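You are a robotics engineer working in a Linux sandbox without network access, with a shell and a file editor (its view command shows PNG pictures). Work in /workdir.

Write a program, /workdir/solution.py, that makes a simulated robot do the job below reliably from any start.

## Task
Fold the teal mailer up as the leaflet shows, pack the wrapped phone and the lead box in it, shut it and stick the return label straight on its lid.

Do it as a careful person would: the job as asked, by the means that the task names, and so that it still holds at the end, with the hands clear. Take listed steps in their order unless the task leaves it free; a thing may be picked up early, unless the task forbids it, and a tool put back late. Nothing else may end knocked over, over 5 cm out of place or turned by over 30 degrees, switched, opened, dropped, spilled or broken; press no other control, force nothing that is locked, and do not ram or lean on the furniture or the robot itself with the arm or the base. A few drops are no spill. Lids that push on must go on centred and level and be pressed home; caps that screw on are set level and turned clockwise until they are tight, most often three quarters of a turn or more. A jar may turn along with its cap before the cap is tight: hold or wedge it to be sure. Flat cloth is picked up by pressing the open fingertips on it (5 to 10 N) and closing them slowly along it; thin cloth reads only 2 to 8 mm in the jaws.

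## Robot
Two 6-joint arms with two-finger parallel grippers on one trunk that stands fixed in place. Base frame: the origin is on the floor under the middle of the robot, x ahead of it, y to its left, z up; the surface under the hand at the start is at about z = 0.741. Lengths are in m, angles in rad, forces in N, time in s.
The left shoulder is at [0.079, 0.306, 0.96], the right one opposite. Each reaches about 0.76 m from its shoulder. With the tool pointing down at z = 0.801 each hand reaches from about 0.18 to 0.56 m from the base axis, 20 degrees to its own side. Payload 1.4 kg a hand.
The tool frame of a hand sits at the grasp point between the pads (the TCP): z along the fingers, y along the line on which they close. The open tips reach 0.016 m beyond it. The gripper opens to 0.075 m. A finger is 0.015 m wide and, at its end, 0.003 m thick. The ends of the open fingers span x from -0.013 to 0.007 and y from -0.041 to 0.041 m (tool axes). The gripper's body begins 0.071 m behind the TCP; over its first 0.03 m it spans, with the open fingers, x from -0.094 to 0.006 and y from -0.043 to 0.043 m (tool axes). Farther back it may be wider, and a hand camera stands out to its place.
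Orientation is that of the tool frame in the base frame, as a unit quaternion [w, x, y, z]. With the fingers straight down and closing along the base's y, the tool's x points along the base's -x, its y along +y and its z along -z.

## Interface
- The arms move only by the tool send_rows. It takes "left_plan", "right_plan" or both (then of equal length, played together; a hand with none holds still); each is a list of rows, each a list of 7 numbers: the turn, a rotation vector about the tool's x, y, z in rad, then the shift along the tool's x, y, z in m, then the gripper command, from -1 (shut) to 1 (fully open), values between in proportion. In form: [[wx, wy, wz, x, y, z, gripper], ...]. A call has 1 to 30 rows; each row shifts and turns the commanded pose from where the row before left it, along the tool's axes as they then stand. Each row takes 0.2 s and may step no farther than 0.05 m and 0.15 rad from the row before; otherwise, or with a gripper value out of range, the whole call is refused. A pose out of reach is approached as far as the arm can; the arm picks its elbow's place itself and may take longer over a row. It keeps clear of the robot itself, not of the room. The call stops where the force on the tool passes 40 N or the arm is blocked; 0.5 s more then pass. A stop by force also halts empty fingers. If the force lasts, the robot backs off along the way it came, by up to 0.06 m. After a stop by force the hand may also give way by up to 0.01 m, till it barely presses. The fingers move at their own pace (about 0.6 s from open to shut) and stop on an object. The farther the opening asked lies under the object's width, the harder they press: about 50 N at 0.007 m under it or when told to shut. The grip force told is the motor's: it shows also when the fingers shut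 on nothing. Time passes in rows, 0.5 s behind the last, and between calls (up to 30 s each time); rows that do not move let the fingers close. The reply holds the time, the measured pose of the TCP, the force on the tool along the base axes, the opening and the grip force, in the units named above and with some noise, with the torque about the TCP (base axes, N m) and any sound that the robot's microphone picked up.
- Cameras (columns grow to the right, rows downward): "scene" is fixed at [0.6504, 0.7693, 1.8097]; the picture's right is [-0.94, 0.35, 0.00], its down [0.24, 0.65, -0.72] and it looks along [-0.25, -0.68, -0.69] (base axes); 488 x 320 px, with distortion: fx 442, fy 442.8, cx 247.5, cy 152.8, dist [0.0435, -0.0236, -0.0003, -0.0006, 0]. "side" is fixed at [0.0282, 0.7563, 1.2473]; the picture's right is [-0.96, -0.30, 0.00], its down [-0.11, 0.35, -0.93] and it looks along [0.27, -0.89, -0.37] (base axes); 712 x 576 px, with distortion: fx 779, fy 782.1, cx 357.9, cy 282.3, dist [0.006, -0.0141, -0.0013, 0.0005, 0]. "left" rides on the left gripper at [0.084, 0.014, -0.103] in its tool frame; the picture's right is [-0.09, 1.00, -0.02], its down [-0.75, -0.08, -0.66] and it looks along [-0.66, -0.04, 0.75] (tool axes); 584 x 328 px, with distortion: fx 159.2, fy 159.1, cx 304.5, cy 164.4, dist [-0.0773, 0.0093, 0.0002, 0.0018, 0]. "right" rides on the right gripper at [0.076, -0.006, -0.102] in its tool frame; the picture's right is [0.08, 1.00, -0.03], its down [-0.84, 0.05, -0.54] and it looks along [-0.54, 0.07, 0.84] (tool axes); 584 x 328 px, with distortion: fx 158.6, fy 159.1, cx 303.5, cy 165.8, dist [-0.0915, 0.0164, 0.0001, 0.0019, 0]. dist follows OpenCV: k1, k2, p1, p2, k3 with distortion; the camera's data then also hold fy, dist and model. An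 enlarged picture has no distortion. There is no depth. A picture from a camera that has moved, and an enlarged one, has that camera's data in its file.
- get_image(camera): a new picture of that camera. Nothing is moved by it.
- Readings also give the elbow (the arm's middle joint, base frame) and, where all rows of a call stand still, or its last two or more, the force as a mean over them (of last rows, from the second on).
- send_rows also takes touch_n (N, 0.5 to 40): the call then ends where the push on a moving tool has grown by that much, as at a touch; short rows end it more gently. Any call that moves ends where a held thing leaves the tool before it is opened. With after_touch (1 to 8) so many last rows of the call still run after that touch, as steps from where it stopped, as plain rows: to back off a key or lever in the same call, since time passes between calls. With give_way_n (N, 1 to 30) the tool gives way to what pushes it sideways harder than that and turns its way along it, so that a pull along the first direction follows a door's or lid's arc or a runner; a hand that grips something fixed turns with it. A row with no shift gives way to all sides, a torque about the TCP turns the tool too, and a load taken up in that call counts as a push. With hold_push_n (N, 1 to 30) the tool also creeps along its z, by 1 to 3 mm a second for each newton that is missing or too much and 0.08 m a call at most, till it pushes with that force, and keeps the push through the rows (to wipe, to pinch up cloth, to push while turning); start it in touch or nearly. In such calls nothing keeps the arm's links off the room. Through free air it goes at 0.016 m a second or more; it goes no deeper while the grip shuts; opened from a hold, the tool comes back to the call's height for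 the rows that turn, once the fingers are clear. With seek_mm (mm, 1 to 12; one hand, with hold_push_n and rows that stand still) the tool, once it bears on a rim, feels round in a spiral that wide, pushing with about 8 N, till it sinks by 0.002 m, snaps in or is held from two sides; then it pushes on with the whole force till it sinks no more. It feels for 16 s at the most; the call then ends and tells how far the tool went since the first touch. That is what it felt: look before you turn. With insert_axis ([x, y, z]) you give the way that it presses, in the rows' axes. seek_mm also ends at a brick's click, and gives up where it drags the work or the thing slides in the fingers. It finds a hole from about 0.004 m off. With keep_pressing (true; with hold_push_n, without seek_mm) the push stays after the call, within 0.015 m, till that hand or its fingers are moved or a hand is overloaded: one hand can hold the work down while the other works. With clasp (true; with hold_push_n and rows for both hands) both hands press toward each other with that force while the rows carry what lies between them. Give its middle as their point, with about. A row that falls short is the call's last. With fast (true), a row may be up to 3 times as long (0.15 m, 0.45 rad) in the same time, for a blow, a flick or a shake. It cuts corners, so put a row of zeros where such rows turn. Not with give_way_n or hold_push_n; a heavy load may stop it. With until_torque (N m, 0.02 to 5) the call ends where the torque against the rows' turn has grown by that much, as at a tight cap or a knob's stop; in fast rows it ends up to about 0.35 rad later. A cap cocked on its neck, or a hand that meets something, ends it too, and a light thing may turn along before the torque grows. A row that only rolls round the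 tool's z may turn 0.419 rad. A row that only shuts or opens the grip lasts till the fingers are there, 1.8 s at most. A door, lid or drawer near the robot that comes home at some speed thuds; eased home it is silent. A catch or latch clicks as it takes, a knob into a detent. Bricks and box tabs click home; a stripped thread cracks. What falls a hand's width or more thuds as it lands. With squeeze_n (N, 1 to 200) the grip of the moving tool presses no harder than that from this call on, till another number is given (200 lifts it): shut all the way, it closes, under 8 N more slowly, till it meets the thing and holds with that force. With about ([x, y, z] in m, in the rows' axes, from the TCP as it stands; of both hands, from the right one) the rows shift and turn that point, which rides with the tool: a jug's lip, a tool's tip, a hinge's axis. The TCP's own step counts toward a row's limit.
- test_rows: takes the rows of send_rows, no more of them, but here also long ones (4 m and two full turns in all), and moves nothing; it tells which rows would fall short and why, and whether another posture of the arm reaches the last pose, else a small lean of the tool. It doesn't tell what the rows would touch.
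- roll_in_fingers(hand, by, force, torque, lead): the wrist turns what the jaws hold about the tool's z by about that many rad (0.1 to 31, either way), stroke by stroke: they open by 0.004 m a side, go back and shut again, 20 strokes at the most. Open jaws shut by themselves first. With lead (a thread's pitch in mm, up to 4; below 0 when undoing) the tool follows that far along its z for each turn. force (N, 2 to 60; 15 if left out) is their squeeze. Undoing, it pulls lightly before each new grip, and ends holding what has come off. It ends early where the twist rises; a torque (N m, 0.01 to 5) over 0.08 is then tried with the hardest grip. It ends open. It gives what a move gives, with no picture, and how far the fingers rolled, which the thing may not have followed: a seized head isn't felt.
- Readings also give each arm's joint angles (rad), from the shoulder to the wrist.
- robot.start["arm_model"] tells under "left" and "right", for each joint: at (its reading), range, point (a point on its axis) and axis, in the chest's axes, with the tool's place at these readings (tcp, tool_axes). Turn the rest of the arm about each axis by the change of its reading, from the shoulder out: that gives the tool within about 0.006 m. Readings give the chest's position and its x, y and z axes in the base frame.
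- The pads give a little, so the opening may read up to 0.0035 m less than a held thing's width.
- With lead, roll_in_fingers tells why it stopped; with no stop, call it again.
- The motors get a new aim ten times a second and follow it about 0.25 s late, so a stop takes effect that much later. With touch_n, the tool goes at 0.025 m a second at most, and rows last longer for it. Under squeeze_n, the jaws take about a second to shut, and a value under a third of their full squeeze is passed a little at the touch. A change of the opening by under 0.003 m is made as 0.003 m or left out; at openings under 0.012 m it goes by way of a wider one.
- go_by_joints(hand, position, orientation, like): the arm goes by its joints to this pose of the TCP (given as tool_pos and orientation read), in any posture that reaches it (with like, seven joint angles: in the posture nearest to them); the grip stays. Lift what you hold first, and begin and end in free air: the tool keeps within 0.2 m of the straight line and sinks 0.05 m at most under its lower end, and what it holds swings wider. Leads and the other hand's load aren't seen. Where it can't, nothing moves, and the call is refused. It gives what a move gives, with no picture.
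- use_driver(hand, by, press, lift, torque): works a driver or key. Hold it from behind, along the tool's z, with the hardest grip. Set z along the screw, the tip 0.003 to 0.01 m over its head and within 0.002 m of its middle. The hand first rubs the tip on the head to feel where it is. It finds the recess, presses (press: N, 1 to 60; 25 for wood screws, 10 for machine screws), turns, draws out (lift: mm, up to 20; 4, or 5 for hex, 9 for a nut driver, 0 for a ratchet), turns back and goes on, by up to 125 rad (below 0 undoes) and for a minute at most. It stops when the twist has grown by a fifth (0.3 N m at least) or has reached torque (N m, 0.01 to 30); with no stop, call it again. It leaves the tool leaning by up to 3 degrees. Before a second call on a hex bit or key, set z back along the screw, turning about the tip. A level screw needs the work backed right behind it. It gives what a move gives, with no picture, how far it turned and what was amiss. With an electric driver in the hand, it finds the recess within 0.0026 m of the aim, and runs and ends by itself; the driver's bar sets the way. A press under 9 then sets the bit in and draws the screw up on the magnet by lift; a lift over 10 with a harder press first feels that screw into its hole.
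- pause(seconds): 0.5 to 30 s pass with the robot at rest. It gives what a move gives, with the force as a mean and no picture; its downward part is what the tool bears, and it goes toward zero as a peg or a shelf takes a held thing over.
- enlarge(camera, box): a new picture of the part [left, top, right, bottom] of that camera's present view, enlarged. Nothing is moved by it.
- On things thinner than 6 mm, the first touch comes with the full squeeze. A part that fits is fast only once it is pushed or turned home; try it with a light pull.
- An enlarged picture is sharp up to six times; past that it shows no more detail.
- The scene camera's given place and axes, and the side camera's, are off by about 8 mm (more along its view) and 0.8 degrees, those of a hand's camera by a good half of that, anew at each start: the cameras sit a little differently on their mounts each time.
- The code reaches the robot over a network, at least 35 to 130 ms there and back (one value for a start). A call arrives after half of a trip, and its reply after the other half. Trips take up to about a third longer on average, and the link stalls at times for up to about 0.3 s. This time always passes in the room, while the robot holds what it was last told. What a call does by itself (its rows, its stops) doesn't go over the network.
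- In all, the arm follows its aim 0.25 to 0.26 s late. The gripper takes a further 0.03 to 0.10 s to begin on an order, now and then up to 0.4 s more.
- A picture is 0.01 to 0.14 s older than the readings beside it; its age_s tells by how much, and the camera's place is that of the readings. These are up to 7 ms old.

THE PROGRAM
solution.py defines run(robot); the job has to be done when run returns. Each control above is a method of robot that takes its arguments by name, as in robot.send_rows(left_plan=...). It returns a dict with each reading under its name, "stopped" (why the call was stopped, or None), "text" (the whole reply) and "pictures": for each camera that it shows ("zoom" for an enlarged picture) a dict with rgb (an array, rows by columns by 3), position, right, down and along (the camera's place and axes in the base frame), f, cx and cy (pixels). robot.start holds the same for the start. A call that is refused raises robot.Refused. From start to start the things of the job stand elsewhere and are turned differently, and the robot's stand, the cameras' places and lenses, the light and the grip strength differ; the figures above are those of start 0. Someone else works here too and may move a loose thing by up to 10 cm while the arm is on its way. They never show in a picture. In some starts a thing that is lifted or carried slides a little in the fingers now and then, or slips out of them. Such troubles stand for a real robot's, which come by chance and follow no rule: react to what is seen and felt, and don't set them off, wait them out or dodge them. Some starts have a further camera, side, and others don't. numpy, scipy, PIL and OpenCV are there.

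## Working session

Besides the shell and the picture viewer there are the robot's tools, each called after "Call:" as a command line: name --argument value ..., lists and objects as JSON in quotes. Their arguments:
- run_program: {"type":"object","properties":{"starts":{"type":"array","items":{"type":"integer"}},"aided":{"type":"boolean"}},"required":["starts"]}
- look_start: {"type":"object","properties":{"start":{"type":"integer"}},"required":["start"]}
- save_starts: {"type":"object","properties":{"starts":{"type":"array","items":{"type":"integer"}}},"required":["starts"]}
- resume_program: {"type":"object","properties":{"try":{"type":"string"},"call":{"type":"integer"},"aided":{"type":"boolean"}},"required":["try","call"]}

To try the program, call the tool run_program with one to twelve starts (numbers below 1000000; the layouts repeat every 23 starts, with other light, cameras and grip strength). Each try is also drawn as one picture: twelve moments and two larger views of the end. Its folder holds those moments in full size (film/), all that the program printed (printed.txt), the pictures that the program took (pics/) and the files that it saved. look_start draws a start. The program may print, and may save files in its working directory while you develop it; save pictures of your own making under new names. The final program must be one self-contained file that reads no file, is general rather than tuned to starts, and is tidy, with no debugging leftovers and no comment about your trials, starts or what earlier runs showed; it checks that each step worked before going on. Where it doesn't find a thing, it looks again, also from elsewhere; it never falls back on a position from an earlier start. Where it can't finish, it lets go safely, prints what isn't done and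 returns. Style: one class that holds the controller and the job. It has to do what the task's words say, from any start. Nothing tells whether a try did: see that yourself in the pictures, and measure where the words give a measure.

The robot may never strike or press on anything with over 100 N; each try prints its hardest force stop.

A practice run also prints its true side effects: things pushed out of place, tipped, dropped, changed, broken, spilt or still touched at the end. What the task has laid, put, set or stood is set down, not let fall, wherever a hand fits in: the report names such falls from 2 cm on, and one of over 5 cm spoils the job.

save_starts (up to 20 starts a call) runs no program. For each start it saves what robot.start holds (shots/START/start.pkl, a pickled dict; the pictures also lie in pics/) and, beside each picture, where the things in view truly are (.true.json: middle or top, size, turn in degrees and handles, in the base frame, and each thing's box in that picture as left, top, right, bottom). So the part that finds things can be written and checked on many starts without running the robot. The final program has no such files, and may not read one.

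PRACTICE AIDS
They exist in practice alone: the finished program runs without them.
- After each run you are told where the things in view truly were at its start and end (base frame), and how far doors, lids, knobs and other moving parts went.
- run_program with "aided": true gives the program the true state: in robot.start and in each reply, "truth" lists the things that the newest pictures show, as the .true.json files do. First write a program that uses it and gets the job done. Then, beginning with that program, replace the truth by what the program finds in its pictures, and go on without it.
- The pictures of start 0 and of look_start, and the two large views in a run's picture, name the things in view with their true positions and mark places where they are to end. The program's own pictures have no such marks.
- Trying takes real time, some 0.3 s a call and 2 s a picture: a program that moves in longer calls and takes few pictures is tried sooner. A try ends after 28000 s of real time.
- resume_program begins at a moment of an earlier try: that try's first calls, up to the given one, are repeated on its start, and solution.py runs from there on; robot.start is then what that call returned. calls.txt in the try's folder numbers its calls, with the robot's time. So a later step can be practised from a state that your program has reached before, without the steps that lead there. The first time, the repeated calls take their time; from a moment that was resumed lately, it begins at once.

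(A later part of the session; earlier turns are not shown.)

```bash
cd /workdir/src; cat b_ctl.py
```

```text
    # ------------------------------------------------------------ kinematics

    def set_up_arm(self, hand):
        model = self.reply["arm_model"][hand]
        chest = np.array(self.reply["chest position"])
        axes = np.array(model["axis"])[JOINTS]
        camera = self.robot.get_image(camera=hand)["pictures"][hand]
        self.arms[hand] = SimpleNamespace(
            zero=np.array(model["at"])[JOINTS], limits=np.array(model["range"])[JOINTS].T,
            points=1e3 * (np.array(model["point"])[JOINTS] + chest), axes=axes / norm(axes, axis=1)[:, None],
            tool=pose(1e3 * (model["tcp"] + chest), squared(model["tool_axes"])) @ TIP,
            mount=inv(self.read_pose(hand)) @ self.camera_pose(camera),
            lens=(camera["f"], np.array([camera["cx"], camera["cy"]]), np.array(camera["rgb"].shape[1::-1])),
            errors=np.zeros((5, 6)), base=np.eye(4), gap=OPEN, source=None)
        self.resync(hand)

    def read_pose(self, hand):
        w, x, y, z = self.reply[hand + "_orientation"]
        axes = Rotation.from_quat([x, y, z, w]).as_matrix()
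        return pose(1e3 * np.array(self.reply[hand + "_tool_pos"]), axes) @ TIP

    def read_joints(self, hand):
        return np.array(self.reply[hand + "_joint angles"])[JOINTS]

    def resync(self, hand):
        """Take the arm's measured state as the commanded one, as the robot does after a stop."""
        arm = self.arms[hand]
        arm.command, arm.joints, arm.sent = self.read_pose(hand), self.read_joints(hand), self.read_joints(hand)
        arm.sense, arm.push, arm.astray = np.zeros(6), np.zeros(3), False
        arm.goal = self.tip(hand)

    def chain(self, hand, joints):
        """The pose of an ideal arm's hand, and a point and the direction of each joint's axis."""
        arm = self.arms[hand]
        turn, shift, points, axes = np.eye(3), np.zeros(3), np.zeros((6, 3)), np.zeros((6, 3))
        for i in range(6):
            points[i], axes[i] = turn @ arm.points[i] + shift, turn @ arm.axes[i]
            turn = turn @ rot(arm.axes[i] * (joints[i] - arm.zero[i]))
            shift = points[i] - turn @ arm.points[i]
        return pose(shift, turn) @ arm.tool, points, axes

    def jacobian(self, hand, joints):
        frame, points, axes = self.chain(hand, joints)
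        return np.vstack([np.cross(axes, frame[:3, 3] - points).T, axes.T])

    def error_terms(self, hand, joints, sense):
        """What the joints' errors are proportional to: one, load, travel, way of the last move."""
        frame, points, axes = self.chain(hand, joints)
        centres = np.vstack([(points[1:-1] + points[2:]) / 2, apply(frame, (-40, 0, -106))])
        load = np.zeros(6)
        for i in range(1, 6):
            moment = LINK_MASS[i - 1:] @ (centres[i - 1:] - points[i])
            load[i] = 9.81e-3 * (axes[i, 1] * moment[0] - axes[i, 0] * moment[1])
        return np.array([np.ones(6), load, joints - self.arms[hand].zero, sense])

    def tip(self, hand, joints=None):
        """Where the hand truly is at these joint readings (the present ones if left out)."""
        arm = self.arms[hand]
        joints = self.read_joints(hand) if joints is None else joints
        offsets = (arm.errors[:4] * self.error_terms(hand, joints, arm.sense)).sum(0)
        return arm.base @ self.chain(hand, joints + offsets)[0]

    def rough_joints(self, hand, goal):
        mirror = np.array([1, SIDE[hand], 1])
        wrist = mirror * (apply(goal, WRIST) - self.arms[hand].points[0])
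        swing = np.arctan2(wrist[1], wrist[0])
        x, _, z = (mirror * goal[:3, :3].T) @ rot([0, 0, swing])
        pitch = np.arctan2(z[0], -z[2])
        level = -np.array([np.cos(pitch), 0, np.sin(pitch)])
        return [swing, 0.4, 2, np.pi - 2.4 - pitch, np.arccos(z[1]), np.arctan2(x @ np.cross(z, level), x @ level)]

    def solve(self, hand, goal, joints=None):
        """Joint readings that put the hand at a pose; at a joint's limit the orientation gives way."""
        arm = self.arms[hand]
        low, high = arm.limits[0] + 0.05, arm.limits[1] - 0.05
        low[2] = 0.7 * STRETCHED
        joints = np.clip(self.rough_joints(hand, goal) if joints is None else joints, low, high)
        weight = np.array([1, 1, 1, 30, 30, 30])
        for _ in range(30):
            now = self.tip(hand, joints)
            miss = weight * np.r_[(goal - now)[:3, 3], log(goal[:3, :3] @ now[:3, :3].T)]
            slope = weight[:, None] * self.jacobian(hand, joints)
            for _ in range(2):
                step = np.linalg.solve(slope.T @ slope + np.eye(6), slope.T @ miss)
                slope = slope * ~((joints <= low) & (step < 0) | (joints >= high) & (step > 0))
            joints = np.clip(joints + step / max(1, abs(step).max() / 0.4), low, high)
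            if abs(step).max() < 1e-3:
                break
        return joints

    @staticmethod
    def bulk(aim):
        """Points on a hand's fingers, body and camera."""
        finger = FINGER + (0, aim.gap / 2, 0)
        return apply(aim.pose, np.vstack([finger, finger * (1, -1, 1), HAND_BODY]))

    def shortfall(self, hand, goal, push=(0, 0, 0)):
        """By how many mm plus degrees a pose lies beyond easy reach, or too near the robot's stand."""
        joints = self.solve(hand, goal)
        miss = untwist(inv(goal) @ self.tip(hand, joints))
        frame, points, _ = self.chain(hand, joints + push @ self.jacobian(hand, joints)[:3] / STIFFNESS)
        cramped = max(0, 25 - clearance(apply(frame, HAND_BODY), *STAND), 78 - clearance(points[3:4], *STAND))
        return norm(miss[:3]) + np.degrees(norm(miss[3:]) + max(0, STRETCHED - joints[2])) + cramped

    # ------------------------------------------------------------ motion

    def call(self, control, **arguments):
        self.reply = getattr(self.robot, control)(**arguments)
        self.clicks += self.reply["text"].count("click")
        if control == "send_rows" and self.reply["stopped"] and "left the tool" not in self.reply["text"]:
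            for hand in HANDS:
                self.resync(hand)
            raise Disturbed("a hand met something")

    def move(self, hand, *aims, speed=100):
        self.move_both({hand: aims}, speed)

    def move_both(self, paths, speed=100):
        """Take hands through aims on straight lines, in step; nothing moves if one of them is out of reach."""
        states = {hand: dict(vars(self.arms[hand])) for hand in paths}
        tracks = {hand: [] for hand in paths}
        try:
            for aims in zip(*paths.values()):
                legs = {hand: aim if isinstance(aim, Aim) else Aim(aim) for hand, aim in zip(paths, aims)}
                count = max(self.row_count(hand, aim, speed) for hand, aim in legs.items())
                for hand, aim in legs.items():
                    tracks[hand] += self.track(hand, aim, count)
        except OutOfReach:
            for hand, state in states.items():
                vars(self.arms[hand]).update(state)
            raise
        self.send({hand: self.commands(track) for hand, track in tracks.items()})

    def row_count(self, hand, aim, speed):
        arm = self.arms[hand]
        change = untwist(inv(arm.goal) @ aim.pose)
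        stroke = 0 if aim.gap is None else abs(aim.gap - arm.gap)
        return int(np.ceil(max(0.5, norm(change[:3]) / (0.2 * speed), stroke / min(20, 0.4 * speed),
                               norm(change[3:]) / min(0.13, 0.05 + speed / 2500), norm(aim.push - arm.push) / 4)))

    def track(self, hand, aim, count):
        """Joints, their step, the extra command against friction and load, and the gap, row by row."""
        arm = self.arms[hand]
        start, first = arm.goal, arm.joints
        gap = arm.gap if aim.gap is None else aim.gap
        wide = norm(log(start[:3, :3].T @ aim.pose[:3, :3])) > 1.2
        last = self.solve(hand, aim.pose) if wide else None
        rows = []
        for share in np.arange(1, count + 1) / count:
            goal = blend(start, aim.pose, share)
            if wide and share < 1:
                goal[:3, :3] = self.tip(hand, first + share * (last - first))[:3, :3]
            step = self.solve(hand, goal, arm.joints) - arm.joints if not np.allclose(start, aim.pose) else np.zeros(6)
            arm.joints = arm.joints + step
            if norm((self.tip(hand, arm.joints) - goal)[:3, 3]) > 25:
                raise OutOfReach(f"a place is out of the {hand} arm's reach")
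            arm.sense = np.clip(arm.sense + np.clip(step / 0.0015, -1.2, 1.2), -1, 1)
            push = arm.push + share * (aim.push - arm.push)
            extra = arm.sense * DEAD_BAND + push @ self.jacobian(hand, arm.joints)[:3] / STIFFNESS
            rows.append((arm.joints, step, extra, arm.gap + share * (gap - arm.gap)))
        arm.goal, arm.gap, arm.push = aim.pose, gap, np.array(aim.push, float)
        return rows

    @staticmethod
    def commands(track):
        """Commanded joints and gaps; the wrist is led by its lag, and each call is eased out."""
        rows = []
        for k, (joints, step, extra, gap) in enumerate(track):
            if k == len(track) - 1 or len(rows) % 30 == 28:
                rows += [(joints + extra - (0.3 - LAG * 2 / 3) * step, gap), (joints + extra, gap)]
            else:
                rows.append((joints + extra + LAG * (step + track[k + 1][1]) / 2, gap))
        return rows

    def send(self, plans):
        """Play commanded joints and gaps as rows; go on where a row falls short or a grip is lost."""
        rows, marks = {hand: [] for hand in plans}, []
        for index, steps in enumerate(zip(*plans.values())):
            starts, ends = {hand: self.arms[hand].command @ inv(TIP) for hand in plans}, {}
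            for hand, (joints, _) in zip(plans, steps):
                low, high = self.arms[hand].limits
                self.arms[hand].sent = np.clip(joints, low + 0.015, high - 0.015)
                self.arms[hand].command = self.chain(hand, self.arms[hand].sent)[0]
                ends[hand] = self.arms[hand].command @ inv(TIP)
            changes = [untwist(inv(starts[hand]) @ ends[hand]) for hand in plans]
            parts = 1 + int(max(max(norm(c[:3]) / 49, norm(c[3:]) / 0.149) for c in changes))
            stops = [{hand: blend(starts[hand], ends[hand], k / parts) for hand in plans} for k in range(parts + 1)]
            for before, after in zip(stops, stops[1:]):
                marks.append((index, after))
                for hand, (_, gap) in zip(plans, steps):
                    change = untwist(inv(before[hand]) @ after[hand])
                    rows[hand].append(np.r_[change[3:], change[:3] / 1e3, 2 * gap / OPEN - 1].clip(-1, 1).tolist())
        for k in range(0, len(marks), 30):
            self.call("send_rows", **{hand + "_plan": rows[hand][k:k + 30] for hand in plans})
            slip = re.search(r"row (\d+).*left the tool", self.reply["text"])
            short = re.search(r"(left|right) hand out of reach.*?row (\d+)", self.reply["text"])
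            if slip:
                index, rest = marks[k + int(slip[1]) - 1][0], {}
                for hand, arm in self.arms.items():
                    arm.command = self.read_pose(hand)
                    rest[hand] = plans.get(hand, [(arm.sent, arm.gap)] * (marks[-1][0] + 1))[index:]
                return self.send(rest)
            if short:
                index, reached = marks[k + int(short[2]) - 1]
                for hand in plans:
                    self.arms[hand].command, self.arms[hand].astray = reached[hand] @ TIP, True
                return self.send({hand: plan[index + 1:] for hand, plan in plans.items()})

    def settle(self, hand, tolerance=1.2):
        """Work off what friction has left between a free hand and its goal."""
        arm = self.arms[hand]
        trim = np.zeros(6)
        for _ in range(7):
            miss = arm.joints - self.read_joints(hand)
            if norm(self.jacobian(hand, arm.joints)[:3] @ miss) < tolerance:
                break
            sense = np.where(abs(miss) > 0.002, np.sign(miss), arm.sense)
            trim = np.where(sense == arm.sense, trim + 0.8 * miss * (abs(miss) > 0.002), 0).clip(-0.03, 0.03)
            arm.sense = sense
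            self.send({hand: [(arm.joints + sense * DEAD_BAND + trim, arm.gap)] * 2})

    def grip(self, hand, gap):
        arm = self.arms[hand]
        self.move(hand, Aim(arm.goal, gap, arm.push))

    def squeeze(self, hand, force, gap=0):
        """Close the fingers with a limited force."""
        self.arms[hand].gap = gap
        self.call("send_rows", **{hand + "_plan": [[0] * 6 + [2 * gap / OPEN - 1]] * 2}, squeeze_n=force)

    def release(self, hand, gap):
        self.squeeze(hand, 200, gap)
        self.arms[hand].source = None

    def opening(self, hand):
        return 1e3 * self.reply[hand + "_finger_gap"]

    def wait(self, seconds):
        self.call("pause", seconds=seconds)

    def at(self, hand, u, v, w, out=0, back=0, roll=0, gap=0, finger=0, push=(0, 0, 0)):
        """An aim in the mailer's frame, mirrored for the left hand, so that u runs to the hand's own side.

        The wrist leans by `out` to that side and by `back` toward the front; `roll` turns the camera
        to that side. The place is that of the outer (finger 1) or inner (-1) pad's end, or of their middle.
        """
        sign = SIDE[hand]
        frame = self.box @ pose((sign * u, v, w), ry(sign * out) @ rx(back) @ rz(sign * roll) @ DOWN)
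        return Aim(frame @ pose((0, sign * finger * gap / 2, 0)), gap,
                   self.box[:3, :3] @ np.multiply(push, (sign, 1, 1)))

    def recommand(self, hand):
        """Make the robot's commanded pose for a free hand the one reckoned here, if the two have parted."""
        arm = self.arms[hand]
        if not arm.astray and norm((self.tip(hand) - arm.goal)[:3, 3]) < 12:
            return
        self.note('astray', hand, arm.astray, (self.tip(hand) - arm.goal)[:3, 3])
        tool = arm.command @ inv(TIP)
        try:
            self.call("go_by_joints", hand=hand, like=np.insert(arm.sent, 2, 0).tolist(),
                      position=(tool[:3, 3] / 1e3).tolist(),
                      orientation=np.roll(Rotation.from_matrix(tool[:3, :3]).as_quat(), 1).tolist())
        except self.robot.Refused as why:
            self.note('refused', why)
            arm.command = self.chain(hand, self.read_joints(hand) + arm.sense * DEAD_BAND)[0]
        arm.astray = False

    def flight(self, start, aim, height):
        """The aims that lead up to a height over the table, across, and down to an aim."""
        over = [raised(frame, max(0, self.box[2, 3] + height - frame[2, 3])) for frame in (start, aim.pose)]
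        return [Aim(over[0]), Aim(over[1], aim.gap), aim]

    def fly(self, hand, aim, height):
        arm = self.arms[hand]
        aims = self.flight(arm.goal, aim, height)
        if not np.allclose(aims[0].pose, arm.goal) or arm.push.any():
            self.move(hand, aims[0], speed=200)
        self.recommand(hand)
        self.move(hand, *aims, speed=200)
        if arm.astray:
            self.recommand(hand)

    def passable(self, hand, aims):
        """Whether the robot finds that a hand would get through some aims; nothing moves."""
        arm = self.arms[hand]
        state = dict(vars(arm))
        try:
            track = [row for aim in aims for row in self.track(hand, aim, self.row_count(hand, aim, 200))]
        except OutOfReach:
            return False
        finally:
            vars(arm).update(state)
        stops = [arm.command] + [self.chain(hand, track[round(k)][0])[0] for k in np.linspace(0, len(track) - 1, 30)]
        changes = [untwist(TIP @ inv(before) @ after @ inv(TIP)) for before, after in zip(stops, stops[1:])]
        try:
            answer = self.robot.test_rows(**{hand + "_plan": [[*c[3:], *c[:3] / 1e3, 0] for c in changes]})["text"]
        except self.robot.Refused as why:
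            self.note('refused', why)
            return False
        self.note(answer[:150])
        return "every row is in reach" in answer

    def rest_pose(self, hand):
        sign = SIDE[hand]
        return pose((330, -30 - 290 * sign, self.box[2, 3] + 210), rz(-90) @ ry(20 * sign) @ rx(10) @ DOWN)

    def park(self, hand):
        self.fly(hand, Aim(self.rest_pose(hand)), 180)
```

```bash
cd /workdir/src; cat c_see.py
```

```text
    # ------------------------------------------------------------ sight

    @staticmethod
    def camera_pose(picture):
        return pose(1e3 * np.array(picture["position"]), squared([picture[k] for k in ("right", "down", "along")]))

    def eye(self, hand):
        arm = self.arms[hand]
        return self.tip(hand) @ arm.mount @ twist(arm.errors[4])

    def view(self, hand, points=None, corner=None):
        """An undistorted picture from a hand's camera, enlarged to hold the given points or one corner."""
        f, centre, size = self.arms[hand].lens
        middle, half = size / 2, size / 2
        if corner is not None:
            middle, half = size * (0.5 + 0.24 * np.array(corner)), 0.26 * size
        if points is not None:
            seen = apply(inv(self.eye(hand)), points)
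            pixels = np.clip(f * seen[:, :2] / np.maximum(seen[:, 2:], 10) + centre, 0, size)
            half = size * np.clip(((np.ptp(pixels, axis=0) / 2 + 12) / size).max(), 0.1, 0.5)
            middle = np.clip((pixels.min(0) + pixels.max(0)) / 2, half, size - half)
        box = np.round(np.r_[middle - half, middle + half]).astype(int).tolist()
        picture = self.robot.enlarge(camera=hand, box=box)["pictures"]["zoom"]
        rgb = cv2.GaussianBlur(picture["rgb"].astype(np.float32), (0, 0), 0.7)
        return View(self.eye(hand), picture["f"], np.array([picture["cx"], picture["cy"]]), rgb, *self.find_teal(rgb))

    @staticmethod
    def find_teal(rgb):
        """How teal each pixel is, and its vote for being card: 1, -1, or 0 where it is too dark to tell."""
        hue = np.log((rgb[..., 1:].mean(2) + 8) / (rgb[..., 0] + 8))
        card = hue > 0.55 * np.median(np.r_[0.5, hue[hue > 0.25]])
        dark = rgb[..., 1] < 0.8 * np.median(np.r_[80, rgb[card, 1]])
        return rgb @ np.float32([-1.25, 0.5, 0.5]), np.float32(np.where(card, 1, dark - 1.0))

    @staticmethod
    def project(view, points):
        seen = apply(inv(view.pose), points)
        return view.f * seen[..., :2] / np.maximum(seen[..., 2:], 1) + view.centre

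    @staticmethod
    def sample(image, pixels, outside=np.nan):
        """An image's values at an array of pixels."""
        grid = np.float32(pixels).reshape(-1, pixels.shape[-2], 2)
        values = cv2.remap(image, grid, None, cv2.INTER_LINEAR, borderValue=(outside,) * 3)
        return values.reshape(pixels.shape[:-1] + image.shape[2:])

    def outline(self, names=NAMES, box=None, folds=None):
        """Points along the edges of some of the mailer's panels."""
        chosen = np.isin(EDGES.panel, [NAMES.index(name) for name in names])
        frames = ((self.box if box is None else box) @ panel_frames(self.folds if folds is None else folds))
        frames = frames[EDGES.panel[chosen]]
        return np.einsum("nij,nj->ni", frames[:, :3, :3], EDGES.place[chosen]) + frames[:, :3, 3]

    def visible_edges(self, view, box, folds):
        """The edge points that a view should show: places, pixels, outward normals there, panels."""
        frames = box @ panel_frames(folds)
        back = inv(frames)
        eyes = (back @ view.pose[:, 3])[:, :3]
        face = np.sign(eyes[EDGES.panel, 2])
        bent = np.array([folds[name] for name in NAMES])[EDGES.hinge] > 35
        broad = abs(eyes[EDGES.panel, 2]) > 0.15 * norm(eyes[EDGES.panel] - EDGES.place, axis=1)
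        keep = broad & ((EDGES.hinge == 0) | bent & (face < 0))
        panel = EDGES.panel[keep]
        axes = frames[panel, :3, :3]
        place, tangent, outward = (np.einsum("nij,nj->ni", axes, vectors[keep])
                                   for vectors in (EDGES.place, EDGES.tangent, EDGES.outward))
        place += frames[panel, :3, 3] + CARD * face[keep, None] * axes[:, :, 2]
        local = place @ back[:, :3, :3].transpose(0, 2, 1) + back[:, None, :3, 3]
        share = eyes[:, None, 2] / (eyes[:, None, 2] - local[..., 2] + 1e-9)
        pierced = panel_at(eyes[:, None] + share[..., None] * (local - eyes[:, None]))
        hidden = ((share > 0) & (share < 0.997) & (pierced == np.arange(len(NAMES))[:, None])).any(0)
        pixel = self.project(view, place)
        normal = (self.project(view, place + tangent) - pixel)[:, ::-1] * (1, -1)
        normal *= np.sign(((self.project(view, place + outward) - pixel) * normal).sum(1))[:, None]
        normal /= norm(normal, axis=1)[:, None] + 1e-9
        keep = ~hidden & (pixel > 3).all(1) & (pixel < np.array(view.teal.shape[::-1]) - 4).all(1)
        return place[keep], pixel[keep], normal[keep], panel[keep]

    def edge_strength(self, view, pixel, normal, reach):
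        """How much the picture looks like a teal panel's edge at offsets along the normals."""
        offsets = np.arange(-reach - 2, reach + 2.01, 0.5)
        line = pixel[:, None] + offsets[:, None] * normal[:, None]
        aside = normal[:, None, ::-1] * (1.5, -1.5)
        teal = sum(self.sample(view.teal, line + k * aside) for k in (-1, 0, 1)) / 3
        inside = teal[:, :-8]
        drop = (teal[:, 2:-6] + teal[:, 3:-5] - teal[:, 5:-3] - teal[:, 6:-2]) / 2
        strength = np.nan_to_num(np.maximum(drop, -0.5 * drop))
        return offsets[4:-4], strength, np.nan_to_num(inside)

    def fit(self, views, box, folds, hinges=(), slack=(15, 15, 1, 0.002, 0.002, 0.1), reaches=(16, 10, 6, 4, 3)):
        """Pull the mailer's pose and some of its folds onto the edges in the views."""
        spread = np.r_[slack, [10] * len(hinges)]
        total, folds = np.zeros(len(spread)), dict(folds)
        result = SimpleNamespace(box=box, folds=folds, count=0, share=0, information=None)
        for reach in reaches:
            matches = [self.match_edges(view, box, folds, hinges, reach) for view in views]
            slope, miss, found = (np.concatenate(part) for part in zip(*matches))
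            if found.sum() < 15:
                return result
            step = np.zeros(len(spread))
            for width in (1, 0.5, 0.25, 0.2):
                weight = found / (1 + ((miss - slope @ step) / (width * reach)) ** 2) ** 2
                information = slope.T @ (slope * weight[:, None])
                step = np.linalg.solve(information + np.diag(spread ** -2.0),
                                       slope.T @ (weight * miss) - total / spread ** 2)
            total += step
            box = box @ twist(step)
            for name, change in zip(hinges, step[6:]):
                folds[name] += change
        close = found & (abs(miss - slope @ step) < 1.5)
        return SimpleNamespace(box=box, folds=folds, count=close.sum(), share=close.mean(), information=information)

    def match_edges(self, view, box, folds, hinges, reach):
        """For each visible edge point: its pixel's rates of change, the offset of its edge, whether one was found."""
        place, pixel, normal, panel = self.visible_edges(view, box, folds)
        if not len(place):
            return np.zeros((0, 6 + len(hinges))), np.zeros(0), np.zeros(0, bool)
        offsets, strength, inside = self.edge_strength(view, pixel, normal, reach)
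        peak = (strength[:, 1:-1] >= strength[:, :-2]) & (strength[:, 1:-1] > strength[:, 2:])
        contrast = (strength / (abs(inside) + 15) * (inside > 6))[:, 1:-1] * peak
        best = (np.minimum(contrast, 0.3) * (1 - 0.5 * abs(offsets[1:-1]) / reach)).argmax(1)
        rows = np.arange(len(best))
        before, top, after = (strength[rows, best + k] for k in range(3))
        miss = offsets[best + 1] + np.clip(0.25 * (before - after) / np.minimum(before - 2 * top + after, -1e-6), -1, 1)
        motions = [np.broadcast_to(axis, place.shape) for axis in box[:3, :3].T]
        motions += [np.cross(axis, place - box[:3, 3]) for axis in box[:3, :3].T]
        frames = box @ panel_frames(folds)
        for name in hinges:
            index, (_, hinge, outward, _) = NAMES.index(name), PANELS[name]
            axis = np.radians(frames[index, :3, :3] @ (outward[1], -outward[0], 0))
            motions.append(np.cross(axis, place - apply(frames[index], (*hinge, 0))) * CARRIES[index, panel, None])
        moved = self.project(view, place + 1e-4 * np.array(motions))
        return 1e4 * ((moved - pixel) * normal).sum(2).T, miss, contrast[rows, best] > 0.07

    def search(self, views, box, reach, turn):
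        """The place near a pose where the mailer, folded as it is, best covers the teal in the views."""
        grid = np.array(list(product(np.arange(-205, 210, 15), np.arange(-110, 280, 15), [0])), float)
        grid = grid[panel_at(grid) < 255]
        frames = panel_frames(self.folds)[panel_at(grid)]
        skin = np.einsum("nij,nj->ni", frames[:, :3, :3], grid) + frames[:, :3, 3]
        for _ in range(3):
            shifts = np.array(list(product(*[np.linspace(-reach, reach, 13)] * 2, [0])))
            options = []
            for angle in np.linspace(-turn, turn, 11):
                turned = box @ pose(axes=rz(angle))
                points = apply(turned, skin) + shifts[:, None]
                cover = sum(self.sample(view.vote, self.project(view, points), 0).mean(1) for view in views)
                options.append((cover.max(), pose(shifts[cover.argmax()]) @ turned))
            box = max(options, key=lambda option: option[0])[1]
            reach, turn = reach / 4, turn / 3.5
        return box

    def cover(self, views, box, folds):
        """The teal area within the mailer's outline in the views, less the area that is not teal."""
        frames, area = box @ panel_frames(folds), 0
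        corners = [apply(frame, np.c_[panel.outline, np.zeros(len(panel.outline))])
                   for frame, panel in zip(frames, PANELS.values())]
        for view in views:
            shape = np.zeros(view.vote[::2, ::2].shape, np.float32)
            for points in corners:
                cv2.fillPoly(shape, [np.int32(4 * self.project(view, points).clip(-3e3, 3e3))], 1, shift=3)
            area += (shape * view.vote[::2, ::2]).sum() * (2 * norm((view.pose - box)[:3, 3]) / view.f) ** 2
        return area

    def support(self, views, box, folds):
        """How well the views agree with a state of the mailer, by its outline and its edges."""
        score = self.cover(views, box, folds) / 1000
        for view in views:
            _, pixel, normal, _ = self.visible_edges(view, box, folds)
            if len(pixel):
                _, strength, inside = self.edge_strength(view, pixel, normal, 3)
                contrast = (strength / (abs(inside) + 15) * (inside > 6)).max(1)
                score += (np.minimum(contrast, 0.2) - 0.07 * abs(self.sample(view.vote, pixel, 0))).sum()
        return score

    def scan(self, views, state, name):
        """The fold of one hinge that the views support best."""
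        angles = np.arange(-48, 140, 3.0)
        scores = [self.support(views, state.box, {**state.folds, name: angle}) for angle in angles]
        scores = np.convolve(scores, [0.25, 0.5, 0.25], "valid") - abs(angles[1:-1] - self.folds[name]) / 25
        return angles[1 + scores.argmax()]

    def look(self, *names, hands=HANDS, or_else=()):
        """Find the mailer anew; the named hinges are searched over their range, and other folds are tried too."""
        points = np.vstack([self.outline(folds={**self.folds, **other})
                            for other in (dict.fromkeys(names, 0), dict.fromkeys(names, 90), *or_else)])
        return self.interpret([self.view(hand, points) for hand in hands], names, or_else)

    def has_moved(self, hand):
        """Whether a hand that overlooks the mailer sees it elsewhere than it was."""
        box, folds = self.box, self.folds
        seen = self.look(hands=[hand]).box
        self.box, self.folds = box, folds
        self.note('watch %.0f' % distance(box, seen))
        return distance(box, seen) > 13

    def watch(self, hand):
        if self.has_moved(hand):
            raise Disturbed("the mailer was moved")

    def interpret(self, views, names, or_else=()):
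        def improve(best, boxes, folds, reaches=(16, 10, 6, 4, 3)):
            for box in boxes:
                state = self.fit(views, box, folds, free, reaches=reaches)
                state.merit = self.support(views, state.box, state.folds) + 150 * state.share
                best = state if best is None or state.merit > best.merit else best
            return best

        def around(box):
            return [box @ pose((u, v, 0)) for u, v in product((0, -11, 11), repeat=2)]

        loose = ("front wall", "back wall") if self.folds["right outer wall"] < 85 else ()
        free = [name for name in NAMES if name in names or name in loose and self.folds[name]]
        found = improve(None, around(self.box), self.folds)
        if found.share < 0.55:
            found = improve(found, around(self.search(views, self.box, 110, 30)), self.folds)
        for other in or_else:
            found = improve(found, around(self.box), {**self.folds, **other})
        for name in names:
            found = improve(found, [found.box], {**found.folds, name: self.scan(views, found, name)}, (8, 5, 3))
        self.box, self.folds = self.level(found.box), found.folds
        return found

    def level(self, box):
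        return pose((*box[:2, 3], self.box[2, 3]), rz(heading(box)))

    # ------------------------------------------------------------ calibration

    def sight_blank(self, hand, guess):
        """The flat blank's pose as one hand's camera sees it, with what is needed to calibrate by it."""
        view = self.view(hand, apply(guess, 1.25 * EDGES.place))
        slack = (50, 50, 50, 0.1, 0.1, 0.2)
        found = self.fit([view], guess, self.folds, slack=slack, reaches=(30, 20, 12, 8, 5, 3, 3))
        if found.share < 0.6:
            again = self.fit([view], self.search([view], guess, 130, 40), self.folds, slack=slack,
                             reaches=(30, 20, 12, 8, 5, 3, 3))
            found = max(found, again, key=lambda result: result.count)
        if found.count < 100 or found.share < 0.45:
            return None
        joints = self.read_joints(hand)
        noise = 0.3 * inv(found.information) + np.diag([0.3] * 3 + [0.001] * 3) ** 2
        return SimpleNamespace(box=found.box, seen=inv(view.pose) @ found.box, joints=joints,
                               terms=self.error_terms(hand, joints, self.arms[hand].sense),
                               weight=np.linalg.cholesky(inv(noise)).T)

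    def fit_errors(self, hand, sights):
        """The arm's errors and the blank's pose that explain the sights best, and each sight's misfit."""
        arm = self.arms[hand]

        def unpack(x):
            return x[:30].reshape(5, 6) * ERROR_SIZE, self.box @ twist(x[30:] * (50, 50, 50, 0.003, 0.003, 0.2))

        def misfits(x):
            errors, box = unpack(x)
            mount = arm.mount @ twist(errors[4])
            eyes = [self.chain(hand, s.joints + (errors[:4] * s.terms).sum(0))[0] @ mount for s in sights]
            return np.array([s.weight @ untwist(inv(eye @ s.seen) @ box) for eye, s in zip(eyes, sights)])

        x = np.zeros(36)
        for loss in ("linear", "soft_l1"):
            x = least_squares(lambda x: np.r_[misfits(x).ravel(), x], x, loss=loss, f_scale=3, max_nfev=6).x
        return (*unpack(x), np.sqrt((misfits(x) ** 2).mean(1)))

    def tour(self, hand):
        """Sights of the blank from many postures of one arm."""
        sign, sights = SIDE[hand], []
        anchor = np.array([np.clip(self.box[0, 3], 320, 420), np.clip(self.box[1, 3], -80, 30), self.box[2, 3]])
        for u, v, w, out, back, roll in POSTURES:
            goal = pose(anchor + (v, -sign * u, w), rz(-90) @ ry(sign * out) @ rx(back) @ rz(sign * roll) @ DOWN)
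            goal = min((pose((-nearer, 0, 0)) @ goal for nearer in range(0, 121, 20)),
                       key=lambda frame: max(1, self.shortfall(hand, frame)))
            try:
                self.move(hand, Aim(goal, 0), goal, speed=200)
            except OutOfReach:
                continue
            sight = self.sight_blank(hand, sights[-1].box if sights else self.box)
            sights += [sight] if sight else []
        self.park(hand)
        return sights

    def calibrate_arm(self, hand):
        """Learn an arm's errors; the blank's pose as this arm sees it, or None if the sights disagree."""
        sights = self.tour(hand)
        while len(sights) >= 9:
            errors, blank, misfit = self.fit_errors(hand, sights)
            self.note("cal", hand, len(sights), misfit.round(1), blank[:3, 3], '%.1f' % heading(blank))
            if misfit.max() < 6:
                self.arms[hand].errors = errors
                self.arms[hand].goal = self.tip(hand, self.arms[hand].joints)
                return blank
            del sights[misfit.argmax()]
        return None

    def calibrate(self):
        """Find the blank, and make both arms agree on its place."""
        self.move_both({hand: [self.rest_pose(hand)] for hand in HANDS}, 200)
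        for _ in range(3):
            self.box = self.search([self.view(hand) for hand in HANDS], self.box, 240, 70)
            left, right = blanks = [self.calibrate_arm(hand) for hand in HANDS]
            if left is not None and right is not None and norm((left - right)[:3, 3]) < 35:
                break
        else:
            raise Unfinished("the flat mailer could not be made out")
        middle = blend(left, right, 0.5)
        self.box = pose(middle[:3, 3], rz(heading(middle)))
        for (hand, arm), blank in zip(self.arms.items(), blanks):
            arm.base = self.box @ inv(blank)
            arm.goal = self.tip(hand, arm.joints)
```

```bash
cd /workdir/src; grep -n "    def " e_fold.py; sed -n '/def take_front_wall/,/def raise_back_wall/p' e_fold.py | head -120; sed -n '/def fold_wing/,$p' e_fold.py
```

```text
4:    def ready(self, *hands):
10:    def drag(self):
31:    def tow(self):
42:    def shove(self):
44:        def pads(w, force=0):
54:    def put_in_place(self, tolerance=35):
66:    def hold(self, hand, u, v, out, back, roll, force, height=80):
75:    def let_go(self, hand):
79:    def bite(self, tilt, angle=32):
83:        def pad(turn, beyond, above=0, force=0, press=0):
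109:    def scoop(self, tilt):
113:        def fingers(u, w, out, force=0, press=0):
124:    def overlap(self, touch, name, angle):
131:    def against(self, hand, name, angle, spot, lean):
139:    def crease(self, hand, name, finger, start, turn):
153:    def press_wall(self, hand, name, finger, start, turn, force, clear):
162:    def raise_back_wall(self):
183:    def crease_back_wall(self):
186:        def finger(angle):
202:    def turned(self, aim, point, axes):
206:    def on_wing(self, hand, u, w, out, gap, forward, fold=0):
211:    def raise_front_wall(self):
215:        def wing(u, w, gap, forward=tilt):
218:        def edge(angle, gap=0, radius=32):
243:    def crease_front_wall(self):
246:        def finger(angle):
259:    def fold_ear(self, hand, end, turn=151):
268:        def finger(angle):
272:        def beside(aim, outward, upward):
284:    def wall_grip(self, hand, gap=0, press=0, height=4):
288:    def take_front_wall(self, hand):
300:    def leave_front_wall(self, hand):
305:    def flatten_wing(self, hand):
320:    def fold_ears(self, hand):
332:    def straddle(self, hand, outer, bend):
342:    def side_grip(self, hand, press=0, tip=0, v=6, w=5, gap=0):
347:    def right_back_wall(self, hand):
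349:        def ear(angle, gap=0, press=0, w=32):
367:    def take_side(self, hand):
376:    def pinch_side(self, hand, height, v=6):
394:    def square_walls(self, hand):
409:    def leave_side(self, hand):
414:    def raise_side(self, hand):
429:    def roll_side(self, hand):
431:        def jaws(gap, press=0, force=0.8, u=92, w=43):
452:    def fold_side(self, hand):
485:    def press_side(self, hand):
487:        def on_top(w, force=0):
503:    def lock_side(self, hand):
505:        def pinch(w, gap=0, press=0):
522:    def fold_wing(self, hand):
524:        def finger(angle, radius=38, gap=None):
544:    def on_tuck(self, u, lid, tuck, radius, back, gap, finger, push):
550:    def crease_tuck(self):
554:        def pinch(lid, tuck, gap=0, radius=25, push=(0, 0, 0)):
573:    def shut_lid(self):
580:        def wedge(lid, tuck=108, radius=37, slant=27, spare=0, inward=0.8, onward=1):
585:        def press(w, back, gap, force):
    def take_front_wall(self, hand):
        self.fly(hand, self.wall_grip(hand, 40, height=75), 80)
        self.watch(OTHER[hand])
        way = [(40, 48), (17, 38)] if self.folds["right wall top"] >= 85 else [(40, 25)]  # past the contents, if any
        self.move(hand, *[self.wall_grip(hand, gap, height=height) for gap, height in way + [(13, 6)]], speed=60)
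        self.settle(hand)
        self.watch(OTHER[hand])
        self.squeeze(hand, 3)
        self.move(hand, self.wall_grip(hand), self.wall_grip(hand, press=8), speed=20)
        self.squeeze(hand, 30)
        self.folds["front wall"] = 88

    def leave_front_wall(self, hand):
        self.move(hand, self.arms[hand].goal)
        self.release(hand, 24)
        self.move(hand, raised(self.arms[hand].goal, 80))

    def flatten_wing(self, hand):
        """Bend a wing back to where it is out of the way of the ear and the side."""
        tilt, fold = self.folds["back wall"] - 87, self.folds[hand + " lid wing"]
        self.move(hand, self.on_wing(hand, 160, 140, 40, 60, tilt), self.on_wing(hand, 118, 120, 33, 60, tilt),
                  self.on_wing(hand, 118, 120, 33, 13, tilt, fold / 2))
        self.squeeze(hand, 15)
        self.move(hand, *[self.on_wing(hand, 118, 120, 33, 0, 12, angle) for angle in (0, -16, -32)], speed=40)
        self.wait(2)
        self.move(hand, self.on_wing(hand, 118, 120, 33, 0, 0), speed=40)
        self.release(hand, 60)
        self.move(hand, self.on_wing(hand, 165, 140, 40, 60, 0), speed=70)
        self.ready(hand)
        self.folds[hand + " lid wing"] = 0
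        self.look(hands=[hand])

    def fold_ears(self, hand):
        self.take_front_wall(OTHER[hand])
        self.look(hands=[hand])
        if self.folds[hand + " lid wing"] > 5:
            self.flatten_wing(hand)
        for end in ("back", "front"):
            if self.folds[f"{hand} {end} ear"] < EAR_FOLD:
                self.fold_ear(hand, end)
        self.leave_front_wall(OTHER[hand])
        self.ready(*HANDS)
        self.look(f"{hand} back ear", f"{hand} front ear")

    def straddle(self, hand, outer, bend):
        """The inner finger on a side's inner wall, and the outer finger behind its outer wall, at these folds."""
        out = np.interp(outer + bend, (90, 135, 180, 265), (48, 40, 28, 0))
        u = 91 + 58 * cos(outer) + 40 * cos(outer + bend) - 6 * sin(bend / 2) ** 2
        w = 58 * sin(outer) + 40 * sin(outer + bend) + 3 * sin(bend)
        upto = min(outer, 90)
        gap = min((95 + 58 * cos(upto) - u) / cos(out), ((95 - u) * sin(upto) + w * cos(upto)) / sin(upto + out))
        back = min(40, 12 + (outer + bend) / 7)
        return self.at(hand, u, -8, w, out, back, 0, np.clip(gap, 14 * (bend > 20), OPEN), -1)

    def side_grip(self, hand, press=0, tip=0, v=6, w=5, gap=0):
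        """An aim with a side's two ears between the fingers, which stand on the card; tipped to that side."""
        aim = self.at(hand, 89, v, w, 0, 35, 0, gap, push=(0, 0, -press))
        return self.turned(aim, (SIDE[hand] * 91, 0, 0), ry(SIDE[hand] * tip))

    def right_back_wall(self, hand):
        """Draw the back wall upright again by its ear."""
        def ear(angle, gap=0, press=0, w=32):
            return self.turned(self.side_grip(hand, press, v=21, w=w, gap=gap), (0, 56, 0), rx(angle - 90))

        self.take_front_wall(OTHER[hand])
        self.look(hands=[hand])
        start = max(66, self.folds["back wall"])
        self.fly(hand, self.side_grip(hand, v=-10, w=80, gap=34), 100)
        self.move(hand, ear(start, 34), ear(start, 13), speed=50)
        self.squeeze(hand, 10)
        self.move(hand, ear(84, press=3), ear(94, press=6), speed=20)
        self.see(hand, 'drawn')
        self.move(hand, ear(90))
        self.leave_side(hand)
        self.leave_front_wall(OTHER[hand])
        self.ready(*HANDS)
        self.folds["back wall"] = 84
        self.look()

    def take_side(self, hand):
        """Hold the mailer down by one side."""
        height = 9 if self.folds[hand + " outer wall"] > 85 else 7
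        self.fly(hand, self.side_grip(hand, v=-10, w=80, gap=34), 100)
        self.watch(OTHER[hand])
        self.move(hand, self.side_grip(hand, w=height + 2, gap=34), speed=50)
        self.watch(OTHER[hand])
        self.pinch_side(hand, height)

    def pinch_side(self, hand, height, v=6):
        """Pinch a side at a height and stand the fingers on the card; how far they sank.

        The pinch is light at first, because loose ears must turn in it as they sink.
        """
        self.move(hand, self.side_grip(hand, v=v, w=height, gap=20), speed=50)
        self.settle(hand, 0.8)
        self.where(hand, 'set %.1f' % height)
        start = self.tip(hand)
        self.squeeze(hand, 8)
        self.move(hand, *[self.side_grip(hand, press, v=v) for press in (2, 4, 6, 8, 10, 11)], speed=20)
        self.wait(1)
        self.squeeze(hand, 20)
        self.where(hand, 'held')
        self.folds.update({"front wall": 87, "back wall": 87, hand + " front ear": 89, hand + " back ear": 89})
        self.look(hands=[OTHER[hand]])
        return (start - self.tip(hand))[2, 3]

    def square_walls(self, hand):
        """Draw the front and back walls to just short of square, as a side needs them, by sinking their ears.

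        The pads barely span both ears, so the pinch shifts toward the wall that lags.
        """
        sink, v = 3, 5.5
        for tolerance in (1.8, 2.4, 2.4, 2.4, 2.7, 3, 3.5, 4):
            front, back = lags = np.array([86.1 - self.folds["front wall"], 87.4 - self.folds["back wall"]])
            if lags.max() < tolerance and lags.min() > -2.4:
                return
            height = (self.tip(hand) - self.box)[2, 3] + np.clip(sink + min(lags.mean(), lags.min() + 1.5), 1, 13)
            v = np.clip(v + np.clip(0.4 * (back - front), -2, 2), 1, 10)
            self.release(hand, 20)
            sink = self.pinch_side(hand, height, v)
    def fold_wing(self, hand):
        """Sweep a wing round with one finger, and pinch it toward the lid with the other behind that."""
        def finger(angle, radius=38, gap=None):
            depth = radius * sin(angle)
            gap = gap or max(14, depth + 10)
            aim = self.at(hand, 86 + radius * cos(angle), 58 - min(depth, gap), 112, 52, 0, 90, gap, -1)
            return self.turned(aim, (0, 56, 58), rx(5))

        last = finger(140, 42 if self.folds[hand + " lid wing"] < 60 else 50, 13)
        self.take_front_wall(OTHER[hand])
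        self.move(hand, self.at(hand, 165, 20, 120, 45, 5, 90, 14), self.at(hand, 160, 80, 110, 52, 0, 90, 14))
        self.move(hand, finger(-35, 48), *map(finger, (0, 20, 40, 65, 90, 110, 130)),
                  last._replace(push=self.box[:3, :3] @ (-SIDE[hand], 0, 0.6)), speed=35)
        self.see(hand, 'wing', -1)
        self.wait(3)
        self.move(hand, finger(140, 42, 50), finger(90, 50, 70), finger(45, 75, 70), speed=50)
        self.move(hand, self.at(hand, 165, 20, 120, 45, 5, 90, 50))
        self.leave_front_wall(OTHER[hand])
        self.ready(*HANDS)
        self.folds[hand + " lid wing"] = 90
        self.look("lid", hand + " lid wing")

    def on_tuck(self, u, lid, tuck, radius, back, gap, finger, push):
        """An aim for the left hand on the tuck flap, were the lid and the flap folded by these angles."""
        v = 56 - 110 * sin(lid) - radius * sin(lid + tuck)
        w = 58 + 110 * cos(lid) + radius * cos(lid + tuck)
        return self.turned(self.at("left", u, v, w, 30, 0, 90, gap, finger, push), (0, v, w), rx(back))

    def crease_tuck(self):
        """Pinch the tuck flap and bend it over while bearing down, so that the mailer stays put."""
        hand, down = "left", (0, 1.5, -8)

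        def pinch(lid, tuck, gap=0, radius=25, push=(0, 0, 0)):
            return self.on_tuck(15, lid, tuck, radius, lid + tuck, gap, 0, push)

        lid = self.folds["lid"] + self.folds["back wall"] - 90
        self.fly(hand, pinch(lid, 0, 50, 70), 240)
        self.move(hand, pinch(lid, 0, 50), pinch(lid, 0, 13), speed=60)
        self.watch("right")
        self.squeeze(hand, 30)
        self.move(hand, pinch(-2, 0, push=(0, 0, -8)), pinch(-6, 25, push=down), pinch(-9, 50, push=down), speed=40)
        self.move(hand, pinch(-12, 80, push=down), pinch(-14, 104, push=down), speed=40)
        self.wait(2)
        self.see(hand, '100')
        self.move(hand, pinch(-7, 85, push=(0, 1, -6)), pinch(0, 60), speed=40)
        self.release(hand, 30)
        self.move(hand, pinch(0, 60, 30, 75))
        self.ready(hand)
        self.folds["tuck flap"] = 60
        self.look("lid", "tuck flap")

    def shut_lid(self):
        """Pinch the tuck flap toward the lid, swing both down, let it go inside the front wall and press it home.

        The right fingers lie behind the back wall meanwhile, so that the mailer cannot slide out of the pinch.
        """
        hand = "left"

        def wedge(lid, tuck=108, radius=37, slant=27, spare=0, inward=0.8, onward=1):
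            back = min(lid - slant, 45)
            gap = min(OPEN, (radius * sin(tuck) + 1.5) / cos(back - lid) + spare)
            return self.on_tuck(-30, lid, tuck, radius, back, gap, -1, rx(lid + 19) @ (0, -onward, -inward))

        def press(w, back, gap, force):
            return self.turned(self.at(hand, -30, -15, w, 30, 0, 90, gap, 1, (0, 0, -force)), (0, -15, w), rx(back))

        behind = [self.at("right", *point) for point in ((175, 50, 90, 40), (140, 76, 45, 47), (40, 75, 36, 48))]
        lid, tuck = self.folds["lid"] + self.folds["back wall"] - 90, self.folds["tuck flap"]
        lids = np.linspace(lid, np.clip(lid, 23, 45), 4)
        self.fly(hand, wedge(lid, tuck - 20, 43, -10, 25, 0, 0), 220)
        self.settle(hand)
        self.watch("right")
        self.move("right", *behind)
        self.move("right", self.at("right", 40, 68, 36, 48), speed=30)
        self.move(hand, wedge(lid, tuck, 42, -8, 16, 1, 0), wedge(lids[1], 80, 41, 6, 8, 2.1, 0.2),
                  wedge(lids[2], 97, 39, 18, 6, 1.9, 0.4), wedge(lids[3], inward=1.5, onward=0.7), speed=30)
        self.see(hand, 'seat', -1)
        self.move(hand, *map(wedge, np.linspace(lids[3], 72, 7)[1:]), speed=30)
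        self.see(hand, 'l72', -1)
        self.move(hand, press(79, 28, 42, 2), press(77, 0, 48, 2), press(76, 0, 70, 2), speed=30)
        self.move(hand, press(60, 0, 70, 2), press(58, 0, 70, 6), speed=20)
        self.see(hand, 'press', 1)
        self.move("right", *behind[::-1])
        self.let_go(hand)
        self.ready(*HANDS)
        self.wait(3)
        self.folds.update({"lid": 91, "tuck flap": 88})
        self.peek('free')
        self.look("lid", or_else=AJAR)
        if self.folds["lid"] < 70:
            self.look("lid", "tuck flap")
```

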